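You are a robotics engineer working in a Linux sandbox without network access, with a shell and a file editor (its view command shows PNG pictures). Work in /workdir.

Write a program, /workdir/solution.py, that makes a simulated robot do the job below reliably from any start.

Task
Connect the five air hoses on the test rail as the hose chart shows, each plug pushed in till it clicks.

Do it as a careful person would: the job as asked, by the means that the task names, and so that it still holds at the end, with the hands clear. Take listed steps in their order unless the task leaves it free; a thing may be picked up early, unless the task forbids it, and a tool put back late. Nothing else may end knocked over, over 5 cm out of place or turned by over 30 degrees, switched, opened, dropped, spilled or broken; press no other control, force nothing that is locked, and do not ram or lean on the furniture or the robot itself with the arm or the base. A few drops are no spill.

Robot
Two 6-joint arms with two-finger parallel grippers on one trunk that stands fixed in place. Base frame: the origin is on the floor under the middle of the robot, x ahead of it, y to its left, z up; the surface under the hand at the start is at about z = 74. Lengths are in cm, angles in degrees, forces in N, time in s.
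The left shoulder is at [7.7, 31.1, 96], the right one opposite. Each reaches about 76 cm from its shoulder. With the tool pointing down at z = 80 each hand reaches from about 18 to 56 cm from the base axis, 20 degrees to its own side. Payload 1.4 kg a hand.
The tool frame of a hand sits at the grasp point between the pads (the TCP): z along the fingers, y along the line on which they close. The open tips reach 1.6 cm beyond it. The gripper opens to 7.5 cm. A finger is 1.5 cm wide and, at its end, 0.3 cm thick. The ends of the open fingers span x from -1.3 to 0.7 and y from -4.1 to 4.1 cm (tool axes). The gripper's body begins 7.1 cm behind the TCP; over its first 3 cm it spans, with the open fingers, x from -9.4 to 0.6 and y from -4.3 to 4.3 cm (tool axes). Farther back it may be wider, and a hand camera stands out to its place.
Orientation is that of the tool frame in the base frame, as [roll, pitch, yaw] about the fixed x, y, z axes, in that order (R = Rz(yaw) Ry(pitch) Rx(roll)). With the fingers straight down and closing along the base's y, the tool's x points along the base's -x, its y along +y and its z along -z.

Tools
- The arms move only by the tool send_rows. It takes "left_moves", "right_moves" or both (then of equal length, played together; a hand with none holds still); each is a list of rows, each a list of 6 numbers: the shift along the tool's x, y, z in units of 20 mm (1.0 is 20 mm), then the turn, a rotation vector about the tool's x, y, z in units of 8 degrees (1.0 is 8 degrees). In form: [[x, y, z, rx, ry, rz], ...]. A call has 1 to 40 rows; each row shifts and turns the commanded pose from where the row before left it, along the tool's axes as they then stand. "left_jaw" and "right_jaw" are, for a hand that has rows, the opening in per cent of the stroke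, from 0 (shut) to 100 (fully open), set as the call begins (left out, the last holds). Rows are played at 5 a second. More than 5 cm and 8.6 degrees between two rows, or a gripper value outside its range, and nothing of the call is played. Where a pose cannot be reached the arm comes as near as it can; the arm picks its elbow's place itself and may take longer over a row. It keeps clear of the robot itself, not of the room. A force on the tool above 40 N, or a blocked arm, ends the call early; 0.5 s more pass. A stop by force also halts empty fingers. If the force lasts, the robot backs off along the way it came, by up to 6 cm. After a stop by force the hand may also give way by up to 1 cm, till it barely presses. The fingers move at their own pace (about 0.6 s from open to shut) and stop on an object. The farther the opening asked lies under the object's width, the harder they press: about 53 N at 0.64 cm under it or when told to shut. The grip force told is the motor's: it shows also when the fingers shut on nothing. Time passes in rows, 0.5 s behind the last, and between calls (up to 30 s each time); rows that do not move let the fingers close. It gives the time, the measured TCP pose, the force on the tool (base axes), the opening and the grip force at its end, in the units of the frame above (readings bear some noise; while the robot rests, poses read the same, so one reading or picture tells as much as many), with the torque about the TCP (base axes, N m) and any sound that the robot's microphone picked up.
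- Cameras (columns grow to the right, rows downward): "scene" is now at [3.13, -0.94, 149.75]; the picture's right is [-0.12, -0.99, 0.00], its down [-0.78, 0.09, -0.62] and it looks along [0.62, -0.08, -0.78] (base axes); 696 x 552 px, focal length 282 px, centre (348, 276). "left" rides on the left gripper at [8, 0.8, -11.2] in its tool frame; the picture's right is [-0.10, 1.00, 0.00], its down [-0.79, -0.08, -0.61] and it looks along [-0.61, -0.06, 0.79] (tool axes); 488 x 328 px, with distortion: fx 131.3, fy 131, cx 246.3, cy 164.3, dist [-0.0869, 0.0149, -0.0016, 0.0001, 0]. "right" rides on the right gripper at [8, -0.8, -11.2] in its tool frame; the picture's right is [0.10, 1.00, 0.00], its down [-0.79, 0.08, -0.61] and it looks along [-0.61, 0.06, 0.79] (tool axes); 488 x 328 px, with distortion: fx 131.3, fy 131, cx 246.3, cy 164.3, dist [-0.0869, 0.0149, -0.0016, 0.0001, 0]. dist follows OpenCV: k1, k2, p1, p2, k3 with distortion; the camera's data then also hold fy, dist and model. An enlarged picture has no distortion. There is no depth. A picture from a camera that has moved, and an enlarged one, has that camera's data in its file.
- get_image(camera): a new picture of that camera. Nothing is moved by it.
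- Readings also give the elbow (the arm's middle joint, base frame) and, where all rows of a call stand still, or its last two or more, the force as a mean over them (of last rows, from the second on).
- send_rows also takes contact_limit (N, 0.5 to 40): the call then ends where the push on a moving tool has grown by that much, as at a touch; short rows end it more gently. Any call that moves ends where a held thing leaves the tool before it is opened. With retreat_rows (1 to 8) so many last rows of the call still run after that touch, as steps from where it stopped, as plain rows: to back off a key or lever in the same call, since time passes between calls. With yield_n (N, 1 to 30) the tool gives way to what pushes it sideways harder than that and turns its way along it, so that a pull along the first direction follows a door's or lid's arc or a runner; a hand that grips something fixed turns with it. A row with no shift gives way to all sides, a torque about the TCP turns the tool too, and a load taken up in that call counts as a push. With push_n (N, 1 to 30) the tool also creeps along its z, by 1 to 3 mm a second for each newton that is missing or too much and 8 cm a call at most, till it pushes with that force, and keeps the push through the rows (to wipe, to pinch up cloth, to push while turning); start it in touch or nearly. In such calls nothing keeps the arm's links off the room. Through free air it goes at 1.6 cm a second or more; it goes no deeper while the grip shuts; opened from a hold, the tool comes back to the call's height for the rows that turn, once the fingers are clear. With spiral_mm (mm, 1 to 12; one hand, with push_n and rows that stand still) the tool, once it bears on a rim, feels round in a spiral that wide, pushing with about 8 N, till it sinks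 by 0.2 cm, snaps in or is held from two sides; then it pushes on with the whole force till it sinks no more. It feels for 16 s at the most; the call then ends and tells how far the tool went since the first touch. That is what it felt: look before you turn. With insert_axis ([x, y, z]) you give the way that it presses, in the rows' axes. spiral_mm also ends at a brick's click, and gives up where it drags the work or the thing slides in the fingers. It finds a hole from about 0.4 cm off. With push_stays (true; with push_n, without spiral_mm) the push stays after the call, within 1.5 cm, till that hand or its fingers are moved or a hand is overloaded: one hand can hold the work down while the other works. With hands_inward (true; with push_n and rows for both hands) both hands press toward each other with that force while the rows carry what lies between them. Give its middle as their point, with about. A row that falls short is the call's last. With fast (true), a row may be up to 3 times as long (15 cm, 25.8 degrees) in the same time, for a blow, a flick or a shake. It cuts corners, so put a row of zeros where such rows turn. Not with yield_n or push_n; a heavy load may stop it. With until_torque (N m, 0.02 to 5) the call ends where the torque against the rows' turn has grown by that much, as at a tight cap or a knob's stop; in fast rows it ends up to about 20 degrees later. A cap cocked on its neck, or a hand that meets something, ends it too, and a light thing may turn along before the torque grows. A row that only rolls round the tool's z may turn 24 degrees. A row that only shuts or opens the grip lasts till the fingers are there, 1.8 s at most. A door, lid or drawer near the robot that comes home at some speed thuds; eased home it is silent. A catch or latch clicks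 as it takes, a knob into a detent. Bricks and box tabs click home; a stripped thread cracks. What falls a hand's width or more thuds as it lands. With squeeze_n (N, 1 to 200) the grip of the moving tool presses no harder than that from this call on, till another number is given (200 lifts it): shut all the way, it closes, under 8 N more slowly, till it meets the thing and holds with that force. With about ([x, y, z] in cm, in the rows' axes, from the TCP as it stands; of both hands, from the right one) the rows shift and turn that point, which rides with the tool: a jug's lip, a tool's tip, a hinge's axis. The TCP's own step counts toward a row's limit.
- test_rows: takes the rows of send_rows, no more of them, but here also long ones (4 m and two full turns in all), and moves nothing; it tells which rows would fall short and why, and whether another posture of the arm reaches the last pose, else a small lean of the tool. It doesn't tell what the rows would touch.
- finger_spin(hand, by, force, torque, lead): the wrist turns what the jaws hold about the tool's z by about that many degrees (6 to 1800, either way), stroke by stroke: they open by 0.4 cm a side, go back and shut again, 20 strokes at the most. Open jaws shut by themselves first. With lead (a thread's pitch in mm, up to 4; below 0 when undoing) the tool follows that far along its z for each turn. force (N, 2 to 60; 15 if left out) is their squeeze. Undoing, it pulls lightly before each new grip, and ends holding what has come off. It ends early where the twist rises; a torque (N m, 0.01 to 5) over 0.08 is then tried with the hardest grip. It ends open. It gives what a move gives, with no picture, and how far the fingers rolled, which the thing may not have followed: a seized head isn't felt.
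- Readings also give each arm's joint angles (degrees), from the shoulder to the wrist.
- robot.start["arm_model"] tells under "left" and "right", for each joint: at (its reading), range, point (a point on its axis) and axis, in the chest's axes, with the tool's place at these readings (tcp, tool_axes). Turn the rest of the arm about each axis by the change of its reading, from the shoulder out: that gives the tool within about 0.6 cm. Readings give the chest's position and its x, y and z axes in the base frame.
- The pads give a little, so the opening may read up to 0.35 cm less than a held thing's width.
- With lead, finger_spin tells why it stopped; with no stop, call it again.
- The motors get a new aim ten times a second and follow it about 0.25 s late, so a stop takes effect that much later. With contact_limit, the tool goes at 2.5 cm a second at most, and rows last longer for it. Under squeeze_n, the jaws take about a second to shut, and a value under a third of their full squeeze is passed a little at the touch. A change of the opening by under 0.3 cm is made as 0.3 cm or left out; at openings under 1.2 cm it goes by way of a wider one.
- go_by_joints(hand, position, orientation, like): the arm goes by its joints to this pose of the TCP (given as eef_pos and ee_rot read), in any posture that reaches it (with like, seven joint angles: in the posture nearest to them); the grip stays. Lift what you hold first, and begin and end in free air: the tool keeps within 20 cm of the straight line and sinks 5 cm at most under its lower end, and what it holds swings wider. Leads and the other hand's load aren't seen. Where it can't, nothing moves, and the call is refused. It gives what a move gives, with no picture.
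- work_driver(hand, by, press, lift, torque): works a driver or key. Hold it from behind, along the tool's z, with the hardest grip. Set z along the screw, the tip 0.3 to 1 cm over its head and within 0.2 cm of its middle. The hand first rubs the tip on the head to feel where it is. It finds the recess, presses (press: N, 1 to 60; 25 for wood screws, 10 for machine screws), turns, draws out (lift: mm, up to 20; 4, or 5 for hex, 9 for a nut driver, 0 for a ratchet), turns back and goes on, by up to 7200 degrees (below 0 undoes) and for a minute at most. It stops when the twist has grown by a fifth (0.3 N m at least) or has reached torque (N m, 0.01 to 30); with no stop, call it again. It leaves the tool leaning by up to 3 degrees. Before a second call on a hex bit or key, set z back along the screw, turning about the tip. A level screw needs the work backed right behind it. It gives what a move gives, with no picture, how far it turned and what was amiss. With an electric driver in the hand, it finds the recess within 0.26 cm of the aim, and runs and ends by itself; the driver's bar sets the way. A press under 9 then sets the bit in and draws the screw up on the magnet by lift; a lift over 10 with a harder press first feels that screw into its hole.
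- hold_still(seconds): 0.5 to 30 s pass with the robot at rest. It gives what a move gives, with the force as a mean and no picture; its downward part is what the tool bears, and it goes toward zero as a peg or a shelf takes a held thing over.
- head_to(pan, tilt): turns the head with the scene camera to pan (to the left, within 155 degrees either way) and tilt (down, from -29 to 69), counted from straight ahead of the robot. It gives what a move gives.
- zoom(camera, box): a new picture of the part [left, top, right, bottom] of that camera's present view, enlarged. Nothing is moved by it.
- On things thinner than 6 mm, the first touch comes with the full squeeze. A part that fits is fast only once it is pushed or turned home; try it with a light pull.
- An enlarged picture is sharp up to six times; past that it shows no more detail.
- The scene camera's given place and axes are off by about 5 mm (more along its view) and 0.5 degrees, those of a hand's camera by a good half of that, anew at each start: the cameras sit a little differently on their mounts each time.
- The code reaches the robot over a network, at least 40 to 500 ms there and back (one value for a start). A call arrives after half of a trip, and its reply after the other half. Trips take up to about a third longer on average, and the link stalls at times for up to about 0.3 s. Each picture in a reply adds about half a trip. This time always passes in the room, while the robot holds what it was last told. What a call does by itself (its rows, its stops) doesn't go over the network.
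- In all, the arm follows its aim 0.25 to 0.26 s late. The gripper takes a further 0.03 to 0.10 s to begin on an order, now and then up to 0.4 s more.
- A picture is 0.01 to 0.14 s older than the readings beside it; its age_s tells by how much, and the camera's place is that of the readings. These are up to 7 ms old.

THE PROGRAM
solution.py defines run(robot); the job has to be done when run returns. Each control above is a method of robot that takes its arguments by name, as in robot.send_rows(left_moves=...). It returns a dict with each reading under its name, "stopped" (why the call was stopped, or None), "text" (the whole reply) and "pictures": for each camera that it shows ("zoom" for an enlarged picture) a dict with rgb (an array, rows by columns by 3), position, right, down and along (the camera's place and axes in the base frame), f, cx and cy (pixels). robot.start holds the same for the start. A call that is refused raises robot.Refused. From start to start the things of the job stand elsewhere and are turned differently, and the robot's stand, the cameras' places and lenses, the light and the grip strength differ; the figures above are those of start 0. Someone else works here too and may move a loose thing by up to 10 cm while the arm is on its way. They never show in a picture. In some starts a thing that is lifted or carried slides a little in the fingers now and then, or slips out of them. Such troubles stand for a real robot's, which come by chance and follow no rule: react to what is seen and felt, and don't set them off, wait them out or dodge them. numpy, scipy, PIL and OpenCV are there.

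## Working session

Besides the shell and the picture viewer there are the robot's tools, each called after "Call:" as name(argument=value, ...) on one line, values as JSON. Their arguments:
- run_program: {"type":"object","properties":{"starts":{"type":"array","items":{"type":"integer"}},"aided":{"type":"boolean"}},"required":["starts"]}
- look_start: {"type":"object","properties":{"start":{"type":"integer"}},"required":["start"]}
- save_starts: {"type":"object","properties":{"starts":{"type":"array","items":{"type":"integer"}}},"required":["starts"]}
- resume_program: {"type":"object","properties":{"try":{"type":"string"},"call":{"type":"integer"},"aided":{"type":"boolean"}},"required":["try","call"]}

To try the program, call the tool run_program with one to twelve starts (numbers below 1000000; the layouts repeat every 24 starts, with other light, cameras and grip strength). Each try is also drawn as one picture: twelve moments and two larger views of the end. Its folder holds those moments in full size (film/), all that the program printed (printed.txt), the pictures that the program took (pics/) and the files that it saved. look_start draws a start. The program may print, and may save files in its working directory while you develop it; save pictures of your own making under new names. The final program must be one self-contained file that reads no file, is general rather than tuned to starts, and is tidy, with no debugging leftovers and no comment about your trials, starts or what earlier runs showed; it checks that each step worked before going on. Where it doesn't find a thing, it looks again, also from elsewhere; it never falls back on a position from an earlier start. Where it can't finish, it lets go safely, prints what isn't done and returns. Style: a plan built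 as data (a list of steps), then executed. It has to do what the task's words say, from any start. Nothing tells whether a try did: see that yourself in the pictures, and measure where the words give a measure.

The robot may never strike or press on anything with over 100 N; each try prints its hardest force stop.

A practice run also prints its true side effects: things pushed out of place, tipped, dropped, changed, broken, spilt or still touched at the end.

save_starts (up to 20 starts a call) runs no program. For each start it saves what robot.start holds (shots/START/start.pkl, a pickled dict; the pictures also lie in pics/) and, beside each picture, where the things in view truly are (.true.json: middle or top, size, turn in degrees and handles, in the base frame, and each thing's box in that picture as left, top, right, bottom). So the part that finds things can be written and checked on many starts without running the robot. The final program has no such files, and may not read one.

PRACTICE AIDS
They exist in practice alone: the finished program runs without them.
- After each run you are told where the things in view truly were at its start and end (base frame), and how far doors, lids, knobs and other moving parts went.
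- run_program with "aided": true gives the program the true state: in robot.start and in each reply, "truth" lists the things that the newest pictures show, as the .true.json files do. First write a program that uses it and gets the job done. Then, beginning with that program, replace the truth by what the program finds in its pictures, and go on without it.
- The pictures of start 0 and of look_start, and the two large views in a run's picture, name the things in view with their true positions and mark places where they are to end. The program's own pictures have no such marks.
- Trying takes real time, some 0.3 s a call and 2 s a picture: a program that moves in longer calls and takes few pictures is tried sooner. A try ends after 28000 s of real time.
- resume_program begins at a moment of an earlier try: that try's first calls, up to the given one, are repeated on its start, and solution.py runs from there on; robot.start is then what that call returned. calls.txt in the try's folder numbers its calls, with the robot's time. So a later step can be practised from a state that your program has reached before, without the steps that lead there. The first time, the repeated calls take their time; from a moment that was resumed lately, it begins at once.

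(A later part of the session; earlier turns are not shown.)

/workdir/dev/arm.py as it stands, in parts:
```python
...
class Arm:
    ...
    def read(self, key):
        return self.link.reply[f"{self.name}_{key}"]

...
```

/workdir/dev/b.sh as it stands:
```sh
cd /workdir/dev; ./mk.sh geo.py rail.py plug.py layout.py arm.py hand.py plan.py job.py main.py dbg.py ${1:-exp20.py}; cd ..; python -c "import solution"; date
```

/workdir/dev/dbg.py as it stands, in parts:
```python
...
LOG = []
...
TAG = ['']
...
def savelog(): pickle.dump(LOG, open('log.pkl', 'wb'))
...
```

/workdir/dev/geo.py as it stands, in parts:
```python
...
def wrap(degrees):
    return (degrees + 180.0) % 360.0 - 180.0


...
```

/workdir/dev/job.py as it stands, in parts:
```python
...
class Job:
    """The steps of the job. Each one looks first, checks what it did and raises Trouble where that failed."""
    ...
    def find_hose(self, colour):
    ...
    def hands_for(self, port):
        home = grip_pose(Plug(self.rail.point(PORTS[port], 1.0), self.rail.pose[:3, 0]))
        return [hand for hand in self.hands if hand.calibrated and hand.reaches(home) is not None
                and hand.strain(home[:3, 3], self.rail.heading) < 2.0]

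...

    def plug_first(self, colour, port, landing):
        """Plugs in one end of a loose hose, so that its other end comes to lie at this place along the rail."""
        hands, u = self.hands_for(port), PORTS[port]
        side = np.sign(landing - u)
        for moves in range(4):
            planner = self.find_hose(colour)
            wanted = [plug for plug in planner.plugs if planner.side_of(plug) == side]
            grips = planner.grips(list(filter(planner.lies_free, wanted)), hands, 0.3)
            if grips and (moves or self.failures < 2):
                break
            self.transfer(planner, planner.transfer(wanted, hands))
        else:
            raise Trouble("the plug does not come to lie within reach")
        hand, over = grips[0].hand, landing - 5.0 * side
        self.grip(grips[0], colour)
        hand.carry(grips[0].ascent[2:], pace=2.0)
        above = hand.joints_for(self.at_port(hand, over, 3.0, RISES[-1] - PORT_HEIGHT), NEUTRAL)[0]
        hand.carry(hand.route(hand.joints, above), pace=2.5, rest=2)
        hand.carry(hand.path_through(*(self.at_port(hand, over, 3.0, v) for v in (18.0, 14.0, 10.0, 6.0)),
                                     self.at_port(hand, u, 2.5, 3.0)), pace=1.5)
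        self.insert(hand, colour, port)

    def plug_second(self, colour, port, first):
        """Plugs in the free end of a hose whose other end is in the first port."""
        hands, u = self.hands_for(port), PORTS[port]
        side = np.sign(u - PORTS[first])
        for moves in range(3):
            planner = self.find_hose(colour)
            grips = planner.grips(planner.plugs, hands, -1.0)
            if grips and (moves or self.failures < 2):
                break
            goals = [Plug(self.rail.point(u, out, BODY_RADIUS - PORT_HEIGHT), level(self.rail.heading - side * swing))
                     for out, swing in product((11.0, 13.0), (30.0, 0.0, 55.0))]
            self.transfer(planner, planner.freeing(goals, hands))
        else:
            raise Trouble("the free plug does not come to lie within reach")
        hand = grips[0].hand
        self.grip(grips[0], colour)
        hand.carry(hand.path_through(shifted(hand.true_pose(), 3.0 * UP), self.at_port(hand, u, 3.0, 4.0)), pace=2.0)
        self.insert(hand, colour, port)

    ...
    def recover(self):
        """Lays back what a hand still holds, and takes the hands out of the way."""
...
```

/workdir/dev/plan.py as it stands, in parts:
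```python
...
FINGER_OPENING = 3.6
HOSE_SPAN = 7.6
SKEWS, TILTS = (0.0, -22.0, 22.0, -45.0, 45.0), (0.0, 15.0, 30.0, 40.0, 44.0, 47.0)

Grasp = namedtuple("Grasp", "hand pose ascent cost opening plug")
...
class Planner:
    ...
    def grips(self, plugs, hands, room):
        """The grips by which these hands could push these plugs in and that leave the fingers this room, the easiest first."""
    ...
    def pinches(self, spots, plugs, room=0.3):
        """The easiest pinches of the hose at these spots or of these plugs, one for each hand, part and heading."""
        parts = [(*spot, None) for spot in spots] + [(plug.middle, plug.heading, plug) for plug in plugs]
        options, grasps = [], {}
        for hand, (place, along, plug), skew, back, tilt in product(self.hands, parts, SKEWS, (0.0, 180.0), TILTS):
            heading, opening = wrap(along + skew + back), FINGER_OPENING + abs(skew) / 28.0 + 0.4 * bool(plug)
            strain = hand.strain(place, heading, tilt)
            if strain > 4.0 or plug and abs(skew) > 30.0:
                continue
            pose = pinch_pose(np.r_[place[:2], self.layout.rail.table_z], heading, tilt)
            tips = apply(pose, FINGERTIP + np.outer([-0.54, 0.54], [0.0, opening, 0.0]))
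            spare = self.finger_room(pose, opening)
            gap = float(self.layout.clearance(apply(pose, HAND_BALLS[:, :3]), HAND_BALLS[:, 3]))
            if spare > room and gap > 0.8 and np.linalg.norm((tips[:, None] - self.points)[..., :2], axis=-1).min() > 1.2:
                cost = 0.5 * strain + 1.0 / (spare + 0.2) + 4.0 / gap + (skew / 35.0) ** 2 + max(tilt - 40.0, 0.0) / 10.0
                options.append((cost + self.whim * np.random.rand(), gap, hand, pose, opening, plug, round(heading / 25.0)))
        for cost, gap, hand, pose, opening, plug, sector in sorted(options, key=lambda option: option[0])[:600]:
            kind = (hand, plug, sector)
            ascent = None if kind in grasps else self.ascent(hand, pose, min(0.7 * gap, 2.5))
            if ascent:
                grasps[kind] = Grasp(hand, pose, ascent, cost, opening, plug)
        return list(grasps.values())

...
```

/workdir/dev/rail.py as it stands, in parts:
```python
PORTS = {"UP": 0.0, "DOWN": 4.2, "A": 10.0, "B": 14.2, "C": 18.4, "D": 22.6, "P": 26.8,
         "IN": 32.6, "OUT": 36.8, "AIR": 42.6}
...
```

View /workdir/pics/a.png

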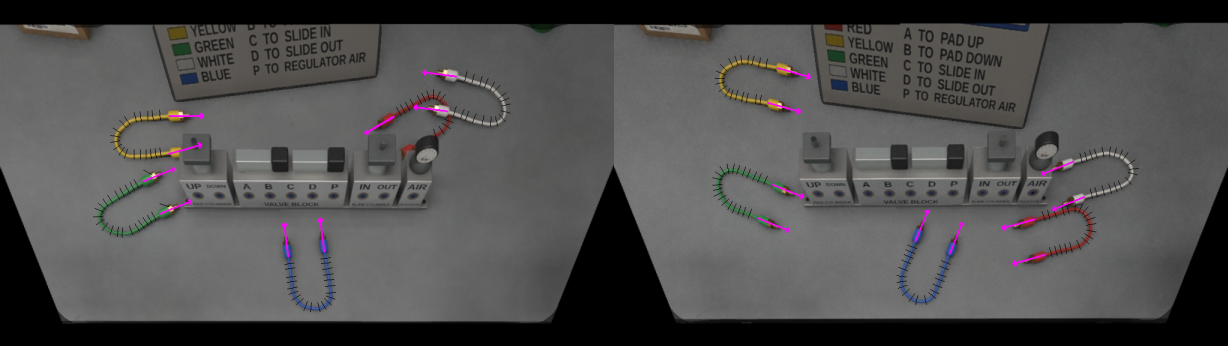

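```bash
cd /workdir/dev; python - <<'E'
s=open('plan.py').read()
s=s.replace("""SKEWS, TILTS = (0.0, -22.0, 22.0, -45.0, 45.0), (0.0, 15.0, 30.0, 40.0, 44.0, 47.0)
""","""SKEWS, TILTS = (0.0, -22.0, 22.0, -45.0, 45.0, -60.0, 60.0), (0.0, 15.0, 30.0, 40.0, 44.0, 47.0)
""")
s=s.replace("""            heading, opening = wrap(along + skew + back), FINGER_OPENING + abs(skew) / 28.0 + 0.4 * bool(plug)
""","""            heading = wrap(along + skew + back)
            opening = np.interp(abs(skew), [0.0, 45.0, 60.0], [FINGER_OPENING, 5.2, 7.0]) + 0.4 * bool(plug)
""")
open('plan.py','w').write(s)

s=open('job.py').read()
s=s.replace('''    def plug_first(self, colour, port, landing):
        """Plugs in one end of a loose hose, so that its other end comes to lie at this place along the rail."""
        hands, u = self.hands_for(port), PORTS[port]
        side = np.sign(landing - u)
''','''    def connect(self, colour, *ports):
        """Plugs in whichever ends of a hose are still loose. The end that lies within another hose's loop goes first."""
        loops = [[PORTS[port] for port, other in self.filled.items() if other == name] for name in set(self.filled.values()) - {colour}]
        first, second = sorted(ports, key=lambda port: (port not in self.filled,
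                                                        -sum(min(loop) < PORTS[port] < max(loop) for loop in loops)))
        if first not in self.filled:
            self.plug_first(colour, first, second)
            self.failures = 0
        if second not in self.filled:
            self.plug_second(colour, second, first)

    def plug_first(self, colour, port, second):
        """Plugs in one end of a loose hose, so that its other end comes to lie before the second port."""
        hands, u = self.hands_for(port), PORTS[port]
        side = np.sign(PORTS[second] - u)
''')
open('job.py','w').write(s)
E
grep -n "landing" job.py
```

```text
172:        hand, over = grips[0].hand, landing - 5.0 * side
```

```bash
cd /workdir/dev; python - <<'E'
s=open('job.py').read()
a=s.index("    def connect(self, colour, *ports):"); b=s.index("        for moves in range(4):\n            planner = self.find_hose(colour)\n            wanted")
s=s[:a]+'''    def loops_round(self, port):
        """How many connected hoses have one end to each side of a port."""
        left, right = ({colour for other, colour in self.filled.items() if side * (PORTS[other] - PORTS[port]) > 0} for side in (-1, 1))
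        return len(left & right)

    def plug_first(self, colour, *ports):
        """Plugs in one end of a loose hose, so that its other end comes to lie in the open, clear of the other hoses' loops."""
        if any(port in self.filled for port in ports):
            return
        port, second = sorted(ports, key=self.loops_round, reverse=True)
        hands, u = self.hands_for(port), PORTS[port]
        side, span = np.sign(PORTS[second] - u), abs(PORTS[second] - u)
        crossed = [abs(PORTS[other] - u) for other in self.filled if 0 < side * (PORTS[other] - u) < span]
        over = u + side * (max(crossed + [7.5]) - 1.5)
'''+s[b:]
s=s.replace("        hand, over = grips[0].hand, landing - 5.0 * side\n","        hand = grips[0].hand\n")
s=s.replace('''    def plug_second(self, colour, port, first):
        """Plugs in the free end of a hose whose other end is in the first port."""
''','''    def plug_second(self, colour, *ports):
        """Plugs in the free end of a hose whose other end is in its port."""
        if sum(port in self.filled for port in ports) != 1:
            return
        port, first = sorted(ports, key=lambda port: port in self.filled)
''')
open('job.py','w').write(s)
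E
cat > main.py <<'E'


TRIES, ROUNDS = 4, 3
CHART = [("blue", "AIR", "P"), ("red", "UP", "A"), ("white", "OUT", "D"), ("green", "IN", "C"), ("yellow", "DOWN", "B")]
PREPARATION = [(Job.find_rail,), (Job.calibrate, "left"), (Job.calibrate, "right")]
WORK = [(action, *hose) for hose in CHART for action in (Job.plug_first, Job.plug_second)] + [(Job.inspect,)]


def attempt(job, step):
    """Runs one step, with a few tries. Tells whether it worked."""
    action, *arguments = step
    for job.failures in range(TRIES):
        try:
            action(job, *arguments)
            return True
        except Trouble as trouble:
            print(f"{' '.join([action.__name__, *arguments])}: {trouble}")
            job.recover()
    return False


def run(robot):
    job = Job(robot)
    ready = all(attempt(job, step) for step in PREPARATION)
    for step in WORK * ROUNDS * ready:
        attempt(job, step)
        if step is WORK[-1] and len(job.filled) == len(PORTS):
            break
    missing = [f"{colour} in {port}" for colour, *ports in CHART for port in ports if port not in job.filled]
    print("Not done: " + ", ".join(missing) if missing else "All five hoses are connected.")
E
cat > exp20.py <<'E'


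TRIES, ROUNDS = 3, 1
_run = run
_ji = Job.__init__
JOB = []
def ji(self, robot): _ji(self, robot); JOB.append(self)
Job.__init__ = ji
_insp = Job.inspect
def insp(self):
    TAG[0] = 'final'; _insp(self); TAG[0] = ''; LOG[-1].update(filled=dict(self.filled), rail=self.rail.pose)
    print('INSPECT', len(self.filled), 'time', self.link.reply['time_s'])
Job.inspect = insp
def run(robot):
    try: _run(robot)
    finally: savelog()
E
python t_plan.py 1 3 6 11 22; cd ..; bash dev/b.sh; cat dev/rd.sh
```

```text
1  | b11 Dr | r10 NONE | w11 hr t40 k22 (50,-40,10) 1 | g21 Dl | y11 hl t40 k0 (48,48,6) 1 5s
3  | b11 Dr | r11 hr t15 k0 (39,-5,-99) 2 | w11 hr t40 k0 (50,-41,16) 1 | g11 Pl t15 k-0 (42,3,80) 1 | y11 hl t47 k95 (47,37,-45) 2 18s
6  | b11 Dr | r11 hr t15 k0 (39,-6,-112) 3 | w11 hr t40 k0 (49,-39,26) 1 | g21 Dl | y11 hl t40 k0 (49,44,-3) 1 10s
11  | b11 Dr | r11 pr t30 k-0 (41,-1,24) 2 | w11 hr t40 k0 (48,-43,14) 1 | g21 Pl t15 k-0 (41,3,76) 1 | y11 hl t40 k0 (50,41,-14) 1 16s
22  | b11 Dr | r11 Pr t30 k22 (44,-5,-26) 2 | w20 hr t40 k0 (33,1,84) 1 | g20 hl t40 k0 (48,47,3) 1 | y11 hl t40 k0 (40,5,-86) 2 13s
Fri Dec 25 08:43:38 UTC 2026
# rd.sh RUN_START [pattern]  : brief log
grep -v "^   ! \['stops so far[^']*'\]$" /workdir/runs/$1/printed.txt | sed "s/, 'stops so far[^']*'//; s/'stops so far[^']*', //; s/  */ /g" | cut -c1-${W:-175}
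```

Call:
run_program(starts=[3,1,20,10], aided=true)

```text
start 3: the program ran to its end; ended at 1157 s after 536 calls; force stops 0; side effects: none; picture: runs/031_start3/film.png
truly, at the start (base frame, cm): red air hose middle [43.9, -29.7, 74.5]; red plug middle [37.7, -22.7, 74.8], turned 17.0 degrees; red plug middle [45.0, -20.4, 74.8], turned 17.0 degrees; yellow air hose middle [75.6, 38.0, 74.5]; yellow plug middle [77.2, 28.7, 74.8], turned 166.0 degrees; yellow plug middle [69.8, 30.5, 74.8], turned 166.0 degrees; green air hose middle [52.4, 38.9, 74.5]; green plug middle [52.3, 29.5, 74.8], turned 155.0 degrees; green plug middle [45.3, 32.7, 74.8], turned 156.0 degrees; white air hose middle [55.8, -37.7, 74.5]; white plug middle [49.6, -30.6, 74.8], turned 17.0 degrees; white plug middle [56.8, -28.4, 74.8], turned 17.0 degrees; blue air hose middle [34.0, 0.9, 74.5]; blue plug middle [43.4, 1.2, 74.8], turned -112.0 degrees; blue plug middle [40.6, -5.8, 74.8], turned -112.0 degrees
truly, at the end (base frame, cm): red air hose middle [39.6, 16.4, 77.5]; red plug middle [48.1, 21.3, 78.5], turned -90.0 degrees; red plug middle [48.1, 11.3, 78.4], turned -90.0 degrees; yellow air hose middle [30.5, 7.3, 75.7]; green air hose middle [26.5, 3.8, 70.1]; green plug middle [27.6, 4.7, 57.6], turned 48.0 degrees; white air hose middle [40.0, -8.4, 77.9]; white plug middle [48.1, -1.3, 78.5], turned -90.0 degrees; white plug middle [48.1, -15.5, 78.5], turned -91.0 degrees; blue air hose middle [40.3, -13.4, 77.7]; blue plug middle [48.1, -5.6, 78.5], turned -89.0 degrees; blue plug middle [48.1, -21.3, 78.5], turned -91.0 degrees; hose chart middle [77.6, -0.8, 87.3], turned -98.0 degrees
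'right hand out of reach, approached as far as the arm can: row 2 (row 2: joint 4 at its end (1 is at the shoulder); short by 1.3 cm and 6.0 degrees)']
   ! ['left hand out of reach, approached as far as the arm can: row 1 (row 1: the arm would meet the other arm; short by 3.5 cm and 4.0 degrees)']
   ! ['left hand out of reach, approached as far as the arm can: row 1 (row 1: the arm would meet the other arm; short by 4.0 cm and 1.0 degrees)']
   ! ['right hand out of reach, approached as far as the arm can: row 1 (row 1: the arm would meet the other arm; short by 4.2 cm and 4.0 degrees)']
   ! ['left hand out of reach, approached as far as the arm can: row 1 (row 1: the arm would meet the other arm; short by 3.6 cm and 4.0 degrees)']
   ! ['left hand out of reach, approached as far as the arm can: row 1 (row 1: the arm would meet the other arm; short by 4.0 cm and 1.0 degrees)']
   ! ['right hand out of reach, approached as far as the arm can: row 1 (row 1: the arm would meet the other arm; short by 4.2 cm and 4.0 degrees)']
   ! ['left hand out of reach, approached as far as the arm can: row 1 (row 1: the arm would meet the other arm; short by 3.8 cm and 4.0 degrees)']
   ! ['left hand out of reach, approached as far as the arm can: row 1 (row 1: the arm would meet the other arm; short by 4.0 cm and 1.0 degrees)']
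   ! ['right hand out of reach, approached as far as the arm can: row 1 (row 1: the arm would meet the other arm; short by 4.5 cm and 4.0 degrees)']
plug_first yellow DOWN B: the yellow hose is not to be seen
   ! ['left hand out of reach, approached as far as the arm can: row 1 (row 1: the arm would meet the other arm; short by 3.7 cm and 4.0 degrees)']
   ! ['left hand out of reach, approached as far as the arm can: row 1 (row 1: the arm would meet the other arm; short by 4.1 cm and 1.0 degrees)']
   ! ['right hand out of reach, approached as far as the arm can: row 1 (row 1: the arm would meet the other arm; short by 4.3 cm and 4.0 degrees)']
   ! ['left hand out of reach, approached as far as the arm can: row 1 (row 1: the arm would meet the other arm; short by 3.6 cm and 4.0 degrees)']
   ! ['left hand out of reach, approached as far as the arm can: row 1 (row 1: the arm would meet the other arm; short by 4.0 cm and 1.0 degrees)']
   ! ['right hand out of reach, approached as far as the arm can: row 1 (row 1: the arm would meet the other arm; short by 4.3 cm and 4.0 degrees)']
Not done: green in IN, green in C, yellow in DOWN, yellow in B

start 1: the program ran to its end; ended at 915 s after 402 calls; force stops 0; side effects: none; picture: runs/031_start1/film.png
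truly, at the start (base frame, cm): red air hose middle [68.0, -25.5, 74.5]; red plug middle [66.7, -16.2, 74.8], turned 32.0 degrees; yellow air hose middle [63.6, 34.6, 74.5]; yellow plug middle [67.9, 26.2, 74.8], turned -177.0 degrees; yellow plug middle [60.3, 25.7, 74.8], turned -176.0 degrees; green air hose middle [47.7, 37.9, 74.5]; green plug middle [55.1, 31.9, 74.8], turned -152.0 degrees; green plug middle [48.3, 28.4, 74.8], turned -152.0 degrees; white air hose middle [70.9, -36.8, 74.5]; white plug middle [69.3, -27.5, 74.9], turned -14.0 degrees; white plug middle [76.7, -29.4, 74.8], turned -14.0 degrees; blue air hose middle [32.8, -1.2, 74.5]; blue plug middle [40.7, 3.9, 74.8], turned -82.0 degrees; blue plug middle [41.8, -3.6, 74.8], turned -82.0 degrees
truly, at the end (base frame, cm): red air hose middle [67.6, -25.7, 74.5]; red plug middle [60.2, -20.2, 74.8], turned 27.0 degrees; red plug middle [66.7, -16.2, 74.8], turned 30.0 degrees; yellow air hose middle [39.7, 12.0, 77.6]; yellow plug middle [48.2, 17.1, 78.5], turned -90.0 degrees; yellow plug middle [48.2, 7.1, 78.5], turned -90.0 degrees; green air hose middle [40.0, -4.3, 77.8]; green plug middle [48.1, 2.9, 78.5], turned -89.0 degrees; green plug middle [48.1, -11.3, 78.5], turned -91.0 degrees; white air hose middle [40.1, -8.6, 77.3]; white plug middle [48.1, -1.4, 78.5], turned -89.0 degrees; white plug middle [48.1, -15.5, 78.5], turned -91.0 degrees; blue air hose middle [40.4, -13.5, 77.2]; blue plug middle [48.1, -5.6, 78.5], turned -88.0 degrees; blue plug middle [48.1, -21.3, 78.5], turned -91.0 degrees
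cost 0.1 | ['[46.2, 52.4, 74.9] 9 90', '[48.2, 45.0, 74.8] 15 90']
 [114] lying yellow q0.92 d[-0.78  0.73 -0.46] [45.35 53.38 74.45] 9 91 | [46.2, 52.4, 74.9] 9 90
 [115] lying yellow q0.91 d[-0.13  0.06  0.04] [45.21 53.42 74.48] 9 90 | [46.2, 52.4, 74.9] 9 90
   closed 1.55 miss [ 0.   -0.1  -0.09] [0.2, -0.9, 4.0]
 [116] held q0.87 sc0.68 r30/30 d[-0.03  0.25 -0.07] s0.81 a0.91 t41 [44.26 52.96 77.74] 10 88 | [45.2, 52.1, 78.0] 10 88
 [117] held q0.87 sc0.60 r30/30 d[-0.03 -0.01  0.03] s0.83 a0.86 t41 [44.59 17.83 79.34] 0 89 | [45.1, 17.5, 79.6] 0 89
 c332 tip [-0.45  1.91  1.09] hd 0.8 p -0.4 | [45.1, 17.5, 79.6] 0 89
 c335 tip [0.01 0.64 0.02] hd 0.1 p 0.5 | [46.4, 17.0, 78.5] 0 89
 c339 tip [ 0.02  0.17 -0.29] hd -1.0 p -1.1 | [46.9, 17.1, 78.2] -1 88
 [123] held q0.85 sc0.68 r30/30 d[ 0.04 -0.02 -0.02] s0.86 a0.87 t41 [45.01 17.32 79.82] -0 90 | [45.3, 17.2, 79.8] 0 89
 c343 tip [-0.14  1.68  1.3 ] hd 0.1 p -0.2 | [45.3, 17.2, 79.8] 0 89
 c346 tip [ 0.12  0.59 -0.05] hd -0.0 p 0.5 | [46.4, 16.9, 78.4] 0 89
 c349 tip [-0.02  0.67 -0.26] hd -0.2 p -0.4 | [46.4, 17.1, 78.2] 0 89
 c353 tip [-0.08  0.21 -0.48] hd -0.4 p -1.1 | [46.9, 17.2, 78.0] 0 88
 [131] held q0.87 sc0.67 r30/30 d[-0.01 -0.09 -0.04] s0.90 a0.88 t41 [45.04 17.28 79.92] 0 90 | [45.3, 17.0, 79.9] 0 89
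 c357 tip [0.05 1.68 1.41] hd 0.1 p -0.1 | [45.3, 17.0, 79.9] 0 89
 c360 tip [-0.04  0.67  0.21] hd -0.1 p 0.1 | [46.3, 17.1, 78.7] 0 89
 c364 tip [-0.02 -0.42  0.07] hd -0.2 p 0.1 | [47.4, 17.1, 78.5] 0 89
   ! ['heard: snap']
c372 [138] FOUND yellow ['[41.67  4.23 74.9 ] -38 90 s-1 free'] 21 spots t=846
c372 TAKE yellow left plug at [40.5  5.1 75.6] hd -38 tilt 40 open 3.6 cost 0.0 | ['[48.2, 17.1, 78.5] 0 91', '[42.2, 3.8, 74.8] -39 90']
 [139] lying yellow q0.94 d[ 0.67 -0.03 -0.11] [42.17  3.77 74.84] -39 93 | [42.2, 3.8, 74.8] -39 90
 [140] lying yellow q0.88 d[-0.14  0.15  0.06] [42.16  3.98 74.87] -39 92 | [42.2, 3.8, 74.8] -39 90
   closed 1.48 miss [ 0.02 -0.09 -0.09] [-4.8, 1.7, 5.2]
 [141] held q0.89 sc0.68 r51/51 d[ 0.08  0.13 -0.01] s0.72 a0.92 t39 [41.74  4.44 78.33] -39 89 | [41.8, 4.3, 78.1] -40 88
 [142] held q0.87 sc0.61 r51/51 d[ 0.01  0.02 -0.  ] s0.70 a0.92 t39 [45.38  7.25 79.78] -1 90 | [45.6, 7.1, 79.7] -1 89
 c386 tip [-0.02  1.37  1.19] hd -0.4 p -0.1 | [45.6, 7.1, 79.7] -1 89
 c389 tip [-0.13  0.7  -0.05] hd -0.7 p 0.5 | [46.3, 7.3, 78.4] 0 89
 c393 tip [ 0.   -0.58  0.02] hd 0.3 p 0.3 | [47.5, 7.1, 78.5] 0 89
   ! ['heard: snap']
Not done: red in UP, red in A

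start 20: the program ran to its end; ended at 1183 s after 552 calls; force stops 1, the hardest at 40 N; side effects: none; picture: runs/031_start20/film.png
truly, at the start (base frame, cm): red air hose middle [39.9, -39.1, 74.5]; red plug middle [35.3, -30.9, 74.8], turned 6.0 degrees; red plug middle [42.8, -30.1, 74.8], turned 6.0 degrees; yellow air hose middle [65.9, 35.3, 74.5]; yellow plug middle [72.5, 28.6, 74.8], turned -159.0 degrees; yellow plug middle [66.2, 26.1, 74.9], turned -154.0 degrees; green air hose middle [62.8, 32.7, 74.7]; green plug middle [54.6, 28.5, 74.9], turned 141.0 degrees; white air hose middle [66.8, -40.1, 74.5]; white plug middle [62.0, -32.0, 74.8], turned 7.0 degrees; white plug middle [69.5, -31.1, 74.8], turned 7.0 degrees; blue air hose middle [35.3, -9.5, 74.5]; blue plug middle [42.5, -3.5, 74.8], turned -74.0 degrees; blue plug middle [44.6, -10.8, 74.8], turned -74.0 degrees
truly, at the end (base frame, cm): red air hose middle [39.7, 16.2, 78.2]; red plug middle [48.1, 11.3, 78.5], turned 90.0 degrees; red plug middle [48.1, 21.3, 78.5], turned 91.0 degrees; yellow air hose middle [39.6, 12.1, 78.1]; yellow plug middle [48.1, 17.1, 78.5], turned -89.0 degrees; yellow plug middle [48.1, 7.1, 78.5], turned -90.0 degrees; green air hose middle [37.9, -7.0, 76.6]; green plug middle [43.8, 0.3, 74.8], turned -78.0 degrees; green plug middle [48.1, -11.3, 78.5], turned -90.0 degrees; white air hose middle [41.4, -6.3, 78.5]; white plug middle [48.0, -1.4, 78.5], turned -88.0 degrees; white plug middle [48.1, -15.4, 78.5], turned -93.0 degrees; blue air hose middle [40.3, -13.4, 77.6]; blue plug middle [48.1, -5.6, 78.5], turned -89.0 degrees; blue plug middle [48.1, -21.3, 78.5], turned -91.0 degrees
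5/36 d[ 0.09  0.13 -0.45] s-0.17 a0.89 t53 [46.19  1.58 79.7 ] 2 84 | [45.4, 2.2, 79.7] -4 97
 c468 tip [0.59 1.06 0.47] hd 1.2 p -5.8 | [45.4, 2.2, 79.7] -4 97
plug_second green IN C: the plug sits badly in the fingers
c475 [163] FOUND green [] 22 spots t=1028
plug_second green IN C: there is no way to take the hose
c479 [165] FOUND green [] 23 spots t=1032
plug_second green IN C: there is no way to take the hose
c483 [167] FOUND yellow ['[59.85 27.65 75.35] -45 90 s1 free'] 21 spots t=1036
c483 TAKE yellow left plug at [58.8 28.7 76.1] hd -45 tilt 40 open 3.6 cost 1.1 | ['[59.3, 28.6, 74.8] -46 90', '[55.5, 24.8, 75.7] -35 94']
 [168] lying yellow q0.92 d[-0.22  0.63 -0.21] [60.11 28.23 75.17] -47 92 | [59.3, 28.6, 74.8] -46 90
 [169] lying yellow q0.94 d[-0.32  0.26  0.05] [60.09 28.65 75.19] -47 91 | [59.3, 28.6, 74.8] -46 90
   closed 1.56 miss [-0.59 -0.16 -0.25] [-0.02  0.08 -0.11] [3.2, 0.5, 2.0]
 [170] held q0.86 sc0.51 r51/51 d[-0.28  0.19  0.58] s1.03 a0.69 t33 [59.73 28.82 78.92] -43 97 | [59.1, 28.6, 78.0] -46 89
 [171] held q0.84 sc0.59 r30/30 d[ 0.2  -0.27 -0.59] s0.69 a0.79 t41 [45.95 16.46 79.45] -3 82 | [45.4, 16.9, 79.0] -3 81
 c501 tip [0.35 1.41 0.12] hd -3.7 p -8.8 | [45.4, 16.9, 79.0] -3 81
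 c504 tip [ 0.07  0.6  -0.04] hd -0.6 p -0.0 | [46.2, 17.1, 78.4] 0 90
 c508 tip [ 0.05 -0.42  0.02] hd -0.1 p 0.1 | [47.2, 17.1, 78.5] 0 90
   ! ['heard: snap']
c516 [178] FOUND yellow ['[42.67  3.98 75.35] -38 90 s-1 free'] 21 spots t=1109
c516 TAKE yellow left plug at [41.5  4.9 76.1] hd -38 tilt 40 open 3.6 cost 0.0 | ['[48.1, 17.1, 78.5] 0 91', '[42.2, 4.6, 74.9] -41 84']
 [179] lying yellow q0.91 d[-0.28 -0.15 -0.18] [42.34  4.01 75.11] -40 86 | [42.2, 4.6, 74.9] -41 84
 [180] lying yellow q0.88 d[-0.09  0.17  0.01] [42.38  4.21 75.11] -39 84 | [42.2, 4.6, 74.9] -41 84
   closed 1.49 miss [-0.02 -0.1   0.03] [-2.7, 2.1, 4.0]
 [181] held q0.81 sc0.42 r51/51 d[ 0.18 -0.16 -0.1 ] s0.62 a0.71 t43 [42.1   4.28 79.  ] -40 83 | [41.8, 4.7, 78.6] -42 83
 [182] held q0.81 sc0.62 r51/51 d[-0.09 -0.08  0.06] s0.71 a0.65 t43 [45.88  6.32 80.16] -0 90 | [45.8, 7.1, 79.9] 0 90
 c530 tip [-0.02  1.28  1.39] hd -0.4 p 1.2 | [45.8, 7.1, 79.9] 0 90
 c533 tip [-0.07  0.57 -0.18] hd 0.5 p -1.2 | [46.3, 7.2, 78.3] 0 89
 c536 tip [-0.14  0.71 -0.19] hd -0.2 p -0.2 | [46.2, 7.3, 78.3] 0 90
 c539 tip [0.12 0.65 0.04] hd 0.2 p -0.5 | [46.2, 7.0, 78.5] 0 90
 c543 tip [ 0.01 -0.42  0.02] hd -0.1 p 0.6 | [47.3, 7.1, 78.5] 0 91
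   ! ['heard: snap']
Not done: green in C

start 10: the program ran to its end; ended at 1003 s after 444 calls; force stops 0; side effects: none; picture: runs/031_start10/film.png
truly, at the start (base frame, cm): red air hose middle [53.4, -42.4, 74.5]; red plug middle [47.4, -35.1, 74.8], turned 15.0 degrees; red plug middle [54.8, -33.1, 74.8], turned 15.0 degrees; yellow air hose middle [66.5, 41.8, 74.5]; yellow plug middle [70.6, 33.4, 74.8], turned -178.0 degrees; yellow plug middle [63.0, 33.1, 74.8], turned -177.0 degrees; green air hose middle [44.3, 35.3, 74.5]; green plug middle [52.1, 29.9, 74.8], turned -148.0 degrees; green plug middle [45.6, 25.9, 74.8], turned -148.0 degrees; white air hose middle [69.4, -39.6, 74.5]; white plug middle [64.7, -31.4, 74.8], turned 7.0 degrees; white plug middle [72.2, -30.6, 74.8], turned 7.0 degrees; blue air hose middle [30.7, 4.9, 74.5]; blue plug middle [40.1, 5.7, 74.8], turned -110.0 degrees; blue plug middle [37.5, -1.5, 74.8], turned -110.0 degrees
truly, at the end (base frame, cm): red air hose middle [39.7, 16.3, 77.6]; red plug middle [48.2, 21.3, 78.5], turned -90.0 degrees; red plug middle [48.1, 11.3, 78.5], turned -90.0 degrees; yellow air hose middle [39.7, 12.1, 77.7]; yellow plug middle [48.2, 17.1, 78.5], turned -90.0 degrees; yellow plug middle [48.1, 7.1, 78.5], turned -90.0 degrees; green air hose middle [40.0, -4.3, 78.0]; green plug middle [48.1, 2.9, 78.5], turned -89.0 degrees; green plug middle [48.1, -11.3, 78.5], turned -91.0 degrees; white air hose middle [40.0, -8.6, 77.8]; white plug middle [48.1, -1.4, 78.5], turned -89.0 degrees; white plug middle [48.1, -15.5, 78.5], turned -91.0 degrees; blue air hose middle [40.3, -13.4, 77.4]; blue plug middle [48.1, -5.5, 78.5], turned -89.0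 degrees; blue plug middle [48.1, -21.3, 78.5], turned -91.0 degrees
0.75 a0.75 t41 [47.79 45.18 77.49] -4 88 | [49.4, 44.8, 78.1] -4 88
 [134] held q0.87 sc0.61 r27/27 d[-0.06  0.    0.02] s0.81 a0.73 t41 [43.94 18.17 78.59] -1 89 | [45.4, 17.4, 79.4] -1 90
 [135] rail True [0.54 0.01 0.4 ] [ 0.46 -0.79  0.63]
 c369 tip [-0.29  1.62  0.97] hd -0.1 p -0.4 | [45.4, 17.4, 79.4] -1 90
 c372 tip [-0.04  0.7   0.07] hd 0.2 p 0.5 | [46.4, 17.2, 78.5] -1 91
 c376 tip [ 0.   -0.38  0.07] hd -0.4 p 0.1 | [47.5, 17.1, 78.5] -1 91
   ! ['heard: snap']
c384 [141] FOUND yellow ['[41.17  4.98 74.42] -38 90 s-1 free'] 22 spots t=866
c384 TAKE yellow left plug at [40.   5.9 75.2] hd -38 tilt 40 open 3.6 cost 0.1 | ['[48.2, 17.1, 78.5] 0 90', '[42.0, 4.1, 74.8] -35 90']
 [142] lying yellow q0.91 d[ 0.42 -0.12 -0.05] [41.46  4.67 74.4 ] -35 92 | [42.0, 4.1, 74.8] -35 90
 [143] lying yellow q0.91 d[-0.06  0.07  0.05] [41.45  4.76 74.42] -34 90 | [42.0, 4.1, 74.8] -35 90
   closed 1.45 miss [-0.42  0.1  -0.13] [-0.02 -0.08 -0.11] [1.2, 0.9, 4.2]
 [144] held q0.87 sc0.63 r51/51 d[-0.01  0.03 -0.01] s0.66 a0.87 t41 [41.12  5.08 78.02] -34 88 | [41.7, 4.5, 78.3] -35 88
 [145] held q0.87 sc0.51 r51/54 d[-0.16  0.18  0.23] s0.86 a0.82 t38 [44.15  8.02 78.99] 2 93 | [44.9, 7.1, 79.2] 0 90
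 c400 tip [-0.2   2.15  1.06] hd 1.6 p 2.2 | [44.9, 7.1, 79.2] 0 90
 [147] held q0.87 sc0.71 r51/51 d[-0.12 -0.25 -0.23] s0.92 a0.86 t41 [45.44  7.78 77.97] -2 87 | [46.4, 7.0, 78.2] -3 88
 c403 tip [ 0.23  0.65 -0.29] hd -1.9 p -2.1 | [46.4, 7.0, 78.2] -3 88
 [149] held q0.88 sc0.66 r54/54 d[0.08 0.16 0.01] s0.83 a0.85 t41 [45.48  7.89 78.06] 1 90 | [46.4, 7.0, 78.5] 0 90
 c406 tip [0.05 0.74 0.06] hd 0.1 p -1.1 | [46.4, 7.0, 78.5] 0 90
 c410 tip [-0.02  0.22 -0.37] hd -1.2 p -1.5 | [46.8, 7.1, 78.1] -1 90
 [153] held q0.87 sc0.56 r51/51 d[ 0.07 -0.15 -0.06] s0.75 a0.88 t41 [44.63  7.92 79.35] -0 90 | [45.5, 7.1, 79.8] 1 92
 c414 tip [-0.01  1.47  1.43] hd -0.0 p 0.3 | [45.5, 7.1, 79.8] 1 92
 c417 tip [ 0.02  0.7  -0.04] hd 0.1 p 0.6 | [46.3, 7.0, 78.4] 1 91
 c420 tip [ 0.04  0.62 -0.1 ] hd 0.5 p 0.3 | [46.4, 7.0, 78.3] 1 91
 c424 tip [ 0.06  0.23 -0.55] hd -0.5 p -0.6 | [46.8, 7.0, 77.9] -1 90
 [161] held q0.87 sc0.55 r54/51 d[ 0.1  -0.02 -0.06] s0.76 a0.87 t41 [44.64  7.94 79.48] 0 90 | [45.5, 7.2, 79.9] 0 90
 c428 tip [-0.11  1.44  1.52] hd 0.0 p -0.7 | [45.5, 7.2, 79.9] 0 90
 c431 tip [-0.09  0.74  0.15] hd 0.2 p 0.3 | [46.3, 7.1, 78.5] 0 91
 c435 tip [-0.02 -0.47  0.06] hd -0.3 p 0.4 | [47.5, 7.1, 78.5] 0 91
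   ! ['heard: snap']
All five hoses are connected.
```

```bash
cd /workdir; W=210 bash dev/rd.sh 031_start3 | grep -v " tip \[" | grep -v "would meet the other arm" | sed -n '1,200p' | awk 'NR>55' | head -90
```

```text
 [81] lying white q0.94 d[-0.1 0.16 0.06] [41.41 -2.48 74.72] 45 93 | [41.2, -1.5, 74.8] 45 90
 [82] lying white q0.82 d[-0.06 0.14 0.02] [41.27 -2.43 74.72] 45 92 | [41.2, -1.5, 74.8] 45 90
 closed 1.45 miss [ 0.08 -0.02 0.05] [-0.3, -0.6, 3.3]
 [83] held q0.80 sc0.62 r9/9 d[ 0.17 0.11 -0.14] s0.47 a0.81 t39 [40.8 -2.71 78.51] 45 90 | [40.7, -2.0, 78.6] 45 88
 [84] held q0.78 sc0.65 r9/9 d[-0.01 -0.06 -0.01] s0.47 a0.81 t39 [45.09 -2.33 78.9 ] 1 89 | [44.9, -1.6, 79.0] 1 88
 ! ['heard: snap']
c260 [95] FOUND green ['[45.67 31.96 74.61] -112 90 s-1 free', '[52.55 28.84 74.61] -112 90 s1 free'] 21 spots t=578
c260 TRANSFER left plug at [46. 32.8 75.4] hd 68 tilt 15 open 4.0 cost 1.4 -> at [40.5 7.5 75.4] hd -100 tilt 15 open 4.0 cost 2.1 trail [ 8.3 -7.77] | ['[52.3, 29.5, 74.8] -115 90', '[45.3, 32.7, 74.8] -114 90
 [96] hose score 0.63 shift [0.6 0.6 0. ]
 closed 1.54 miss [-0.06 -0.01 -0.09] [-0.9, -0.6, 5.0]
c277 [98] FOUND green ['[38.11 8.05 74.61] 30 90 s1 free'] 10 spots t=628
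c277 TRANSFER right plug at [36.8 7.3 75.3] hd 30 tilt 40 open 4.0 cost 2.1 -> at [ 49.5 -39. 75.3] hd -18 tilt 40 open 4.0 cost 0.0 trail [ 8.78 -7.21] | ['[28.3, 3.0, 59.1] 122 20', '[38.0, 9.1, 74.8] 34 90']
 [99] hose score 0.65 shift [2.2 1.6 0. ]
 closed 0.57 miss [-0.29 -0.44 -0.48] [-3.0, -2.8, 3.3]
plug_first green IN C: the fingers did not close on it
c290 [101] FOUND green ['[37.61 8.42 74.61] 30 90 s1 free'] 9 spots t=662
c290 TRANSFER right hose at [26.2 1. 75.4] hd 27 tilt 30 open 3.6 cost 1.6 -> at [ 39. -33. 75.4] hd -9 tilt 30 open 3.6 cost 0.2 trail [15.13 9.74] | ['[28.1, 3.3, 58.7] 123 21', '[37.3, 9.2, 74.8] -152 90']
 [102] hose score 0.60 shift [-1.4 -0.8 0. ]
 ! ["right hand out of reach, approached as far as the arm can: row 3 (row 3: the arm would meet the robot's body; short by 0.6 cm and 0.0 degrees)"]
 ! ["right hand out of reach, approached as far as the arm can: row 1 (row 1: the arm would meet the robot's body; short by 0.7 cm and 0.0 degrees)"]
 closed 0.0 miss [-0.04 -0.23 -5.59] [ 0.05 -0.02 -5.78] [ 0.07 -0.04 -5.71] [1.9, 0.9, 1.5]
plug_first green IN C: the fingers did not close on it
 ! ['right hand out of reach, approached as far as the arm can: row 2 (row 2: joint 4 at its end (1 is at the shoulder); short by 4.3 cm and 1.0 degrees)']
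 ! ['right hand out of reach, approached as far as the arm can: row 1 (row 1: joint 4 at its end (1 is at the shoulder); short by 2.2 cm and 2.0 degrees)']
c308 [104] FOUND green ['[37.61 8.42 74.61] 30 90 s1 free'] 10 spots t=696
c308 TRANSFER right hose at [25.3 0.5 75.4] hd 26 tilt 30 open 3.6 cost 1.7 -> at [ 39. -33. 75.4] hd -10 tilt 30 open 3.6 cost 0.2 trail [15.17 9.69] | ['[28.1, 3.3, 58.7] 123 21', '[37.3, 9.2, 74.8] -152 90']
 ! ['right hand out of reach, approached as far as the arm can: row 1 (row 1: joint 4 at its end (1 is at the shoulder); short by 2.3 cm and 2.0 degrees)']
 [105] hose score 0.62 shift [ 0. -0.2 0. ]
 closed 0.0 miss [-1.61 -2.61 -7.66] [-0.41 -0.19 -7.67] [-0.06 0.09 -7.6 ] [0.6, 0.9, 2.0]
plug_first green IN C: the fingers did not close on it
 ! ['right hand out of reach, approached as far as the arm can: row 1 (row 1: joint 4 at its end (1 is at the shoulder); short by 2.2 cm and 1.0 degrees)']
 ! ['right hand out of reach, approached as far as the arm can: row 1 (row 1: joint 4 at its end (1 is at the shoulder); short by 3.2 cm and 3.0 degrees)']
c326 [107] FOUND yellow [] 9 spots t=727
c326 TRANSFER left hose at [71.9 39.8 75.2] hd 20 tilt 47 open 5.2 cost 4.9 -> at [46.5 42. 75.2] hd 32 tilt 47 open 5.2 cost 0.2 trail [11.84 -1.96] | ['[77.2, 28.7, 74.8] -104 90', '[69.8, 30.5, 74.8] -104 90
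 [108] hose score 0.75 shift [ 0.8 -0.2 0. ]
 closed 0.46 miss [-0.14 -0.1 0.01] [-2.8, -1.0, 3.9]
 ! ['right hand out of reach, approached as far as the arm can: row 1 (row 1: joint 4 at its end (1 is at the shoulder); short by 3.2 cm and 3.0 degrees)']
c344 [110] FOUND yellow ['[43.95 31.73 74.61] -142 90 s1 free', '[38.77 34.65 74.61] -135 90 s-1 free'] 19 spots t=766
c344 TRANSFER left hose at [51.5 42. 75.4] hd -56 tilt 30 open 3.6 cost 2.2 -> at [34.5 40.5 75.4] hd 64 tilt 30 open 3.6 cost 1.0 trail [-13.6 -11.79] | ['[43.4, 32.6, 74.8] -145 90', '[38.3, 35.6, 74.8] -136 
 [111] hose score 0.71 shift [0.4 0.2 0. ]
 closed 0.39 miss [ 0.11 -0.07 -0.08] [-3.4, -0.6, 7.0]
 ! ['right hand out of reach, approached as far as the arm can: row 1 (row 1: joint 4 at its end (1 is at the shoulder); short by 3.3 cm and 3.0 degrees)']
c362 [113] FOUND yellow ['[45.32 31.16 74.61] -15 90 s-1 free', '[47.57 39.66 74.61] -15 90 s1 free'] 20 spots t=814
c362 TAKE yellow left plug at [46.1 40. 75.4] hd -15 tilt 40 open 3.6 cost 0.3 | ['[47.4, 40.6, 74.9] -21 92', '[45.3, 32.1, 74.9] -16 91']
 [114] lying yellow q0.92 d[ 0.48 0.2 -0.22] [48.05 39.63 74.44] -22 93 | [47.4, 40.6, 74.9] -21 92
 [115] lying yellow q0.78 d[ 0.03 0.24 -0.12] [48.18 39.85 74.22] -21 86 | [47.4, 40.6, 74.9] -21 92
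 closed 1.54 miss [ 0.05 0.08 -0.26] [-3.7, -1.6, 5.3]
 [116] held q0.87 sc0.80 r33/30 d[-0.03 0.2 0.54] s1.03 a0.88 t37 [47.7 39.91 78.28] -21 91 | [47.1, 40.7, 78.6] -21 92
 [117] held q0.89 sc0.88 r33/33 d[ 0.03 -0.01 -0.02] s1.00 a0.90 t37 [45.45 9.9 97.41] -0 90 | [44.9, 10.6, 97.7] 0 90
 [129] held q0.87 sc0.79 r33/33 d[-0.04 0. -0. ] s1.07 a0.88 t37 [41.95 14.98 91.34] -1 83 | [41.5, 15.6, 91.8] -1 82
 [141] held q0.87 sc0.68 r33/33 d[-0.03 -0. -0.01] s1.13 a0.85 t37 [37.18 19.23 86.52] 1 76 | [36.7, 20.0, 86.9] -1 76
 [153] held q0.87 sc0.68 r33/33 d[ 0.08 0. -0.03] s1.11 a0.89 t37 [38.95 19.11 84.4 ] 1 78 | [38.6, 19.8, 84.7] -1 79
 [165] held q0.87 sc0.65 r33/33 d[0.05 0.11 0.03] s1.08 a0.87 t37 [41.26 18.14 82.52] 1 82 | [40.9, 19.0, 82.8] 0 82
plug_first yellow DOWN B: the pin does not find the port
c487 [178] FOUND yellow [] 8 spots t=1102
c487 TRANSFER right hose at [26.6 6.4 75.4] hd 73 tilt 30 open 3.6 cost 2.2 -> at [31.5 -9. 75.4] hd 61 tilt 30 open 3.6 cost 1.3 trail [ 6.55 -10.06] | ['[37.4, 10.8, 75.0] -5 76', '[39.7, 8.0, 74.8] 28 90']
 [179] hose score 0.57 shift [1.2 0.8 0. ]
 ! ['right hand out of reach, approached as far as the arm can: row 4 (row 4: joint 4 at its end (1 is at the shoulder); short by 0.9 cm and 0.0 degrees)']
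 ! ['right hand out of reach, approached as far as the arm can: row 4 (row 4: joint 4 at its end (1 is at the shoulder); short by 0.4 cm and 0.0 degrees)']
 closed 0.0 miss [ 2.75 0.83 -35.64] [ 0.82 1.53 -34.38] [ -0.54 1.25 -34.2 ] [1.7, 5.3, 3.8]
plug_first yellow DOWN B: the fingers did not close on it
 ! ['right hand out of reach, approached as far as the arm can: row 2 (row 2: joint 4 at its end (1 is at the shoulder); short by 1.3 cm and 6.0 degrees)']
plug_first yellow DOWN B: the yellow hose is not to be seen
Not done: green in IN, green in C, yellow in DOWN, yellow in B
```

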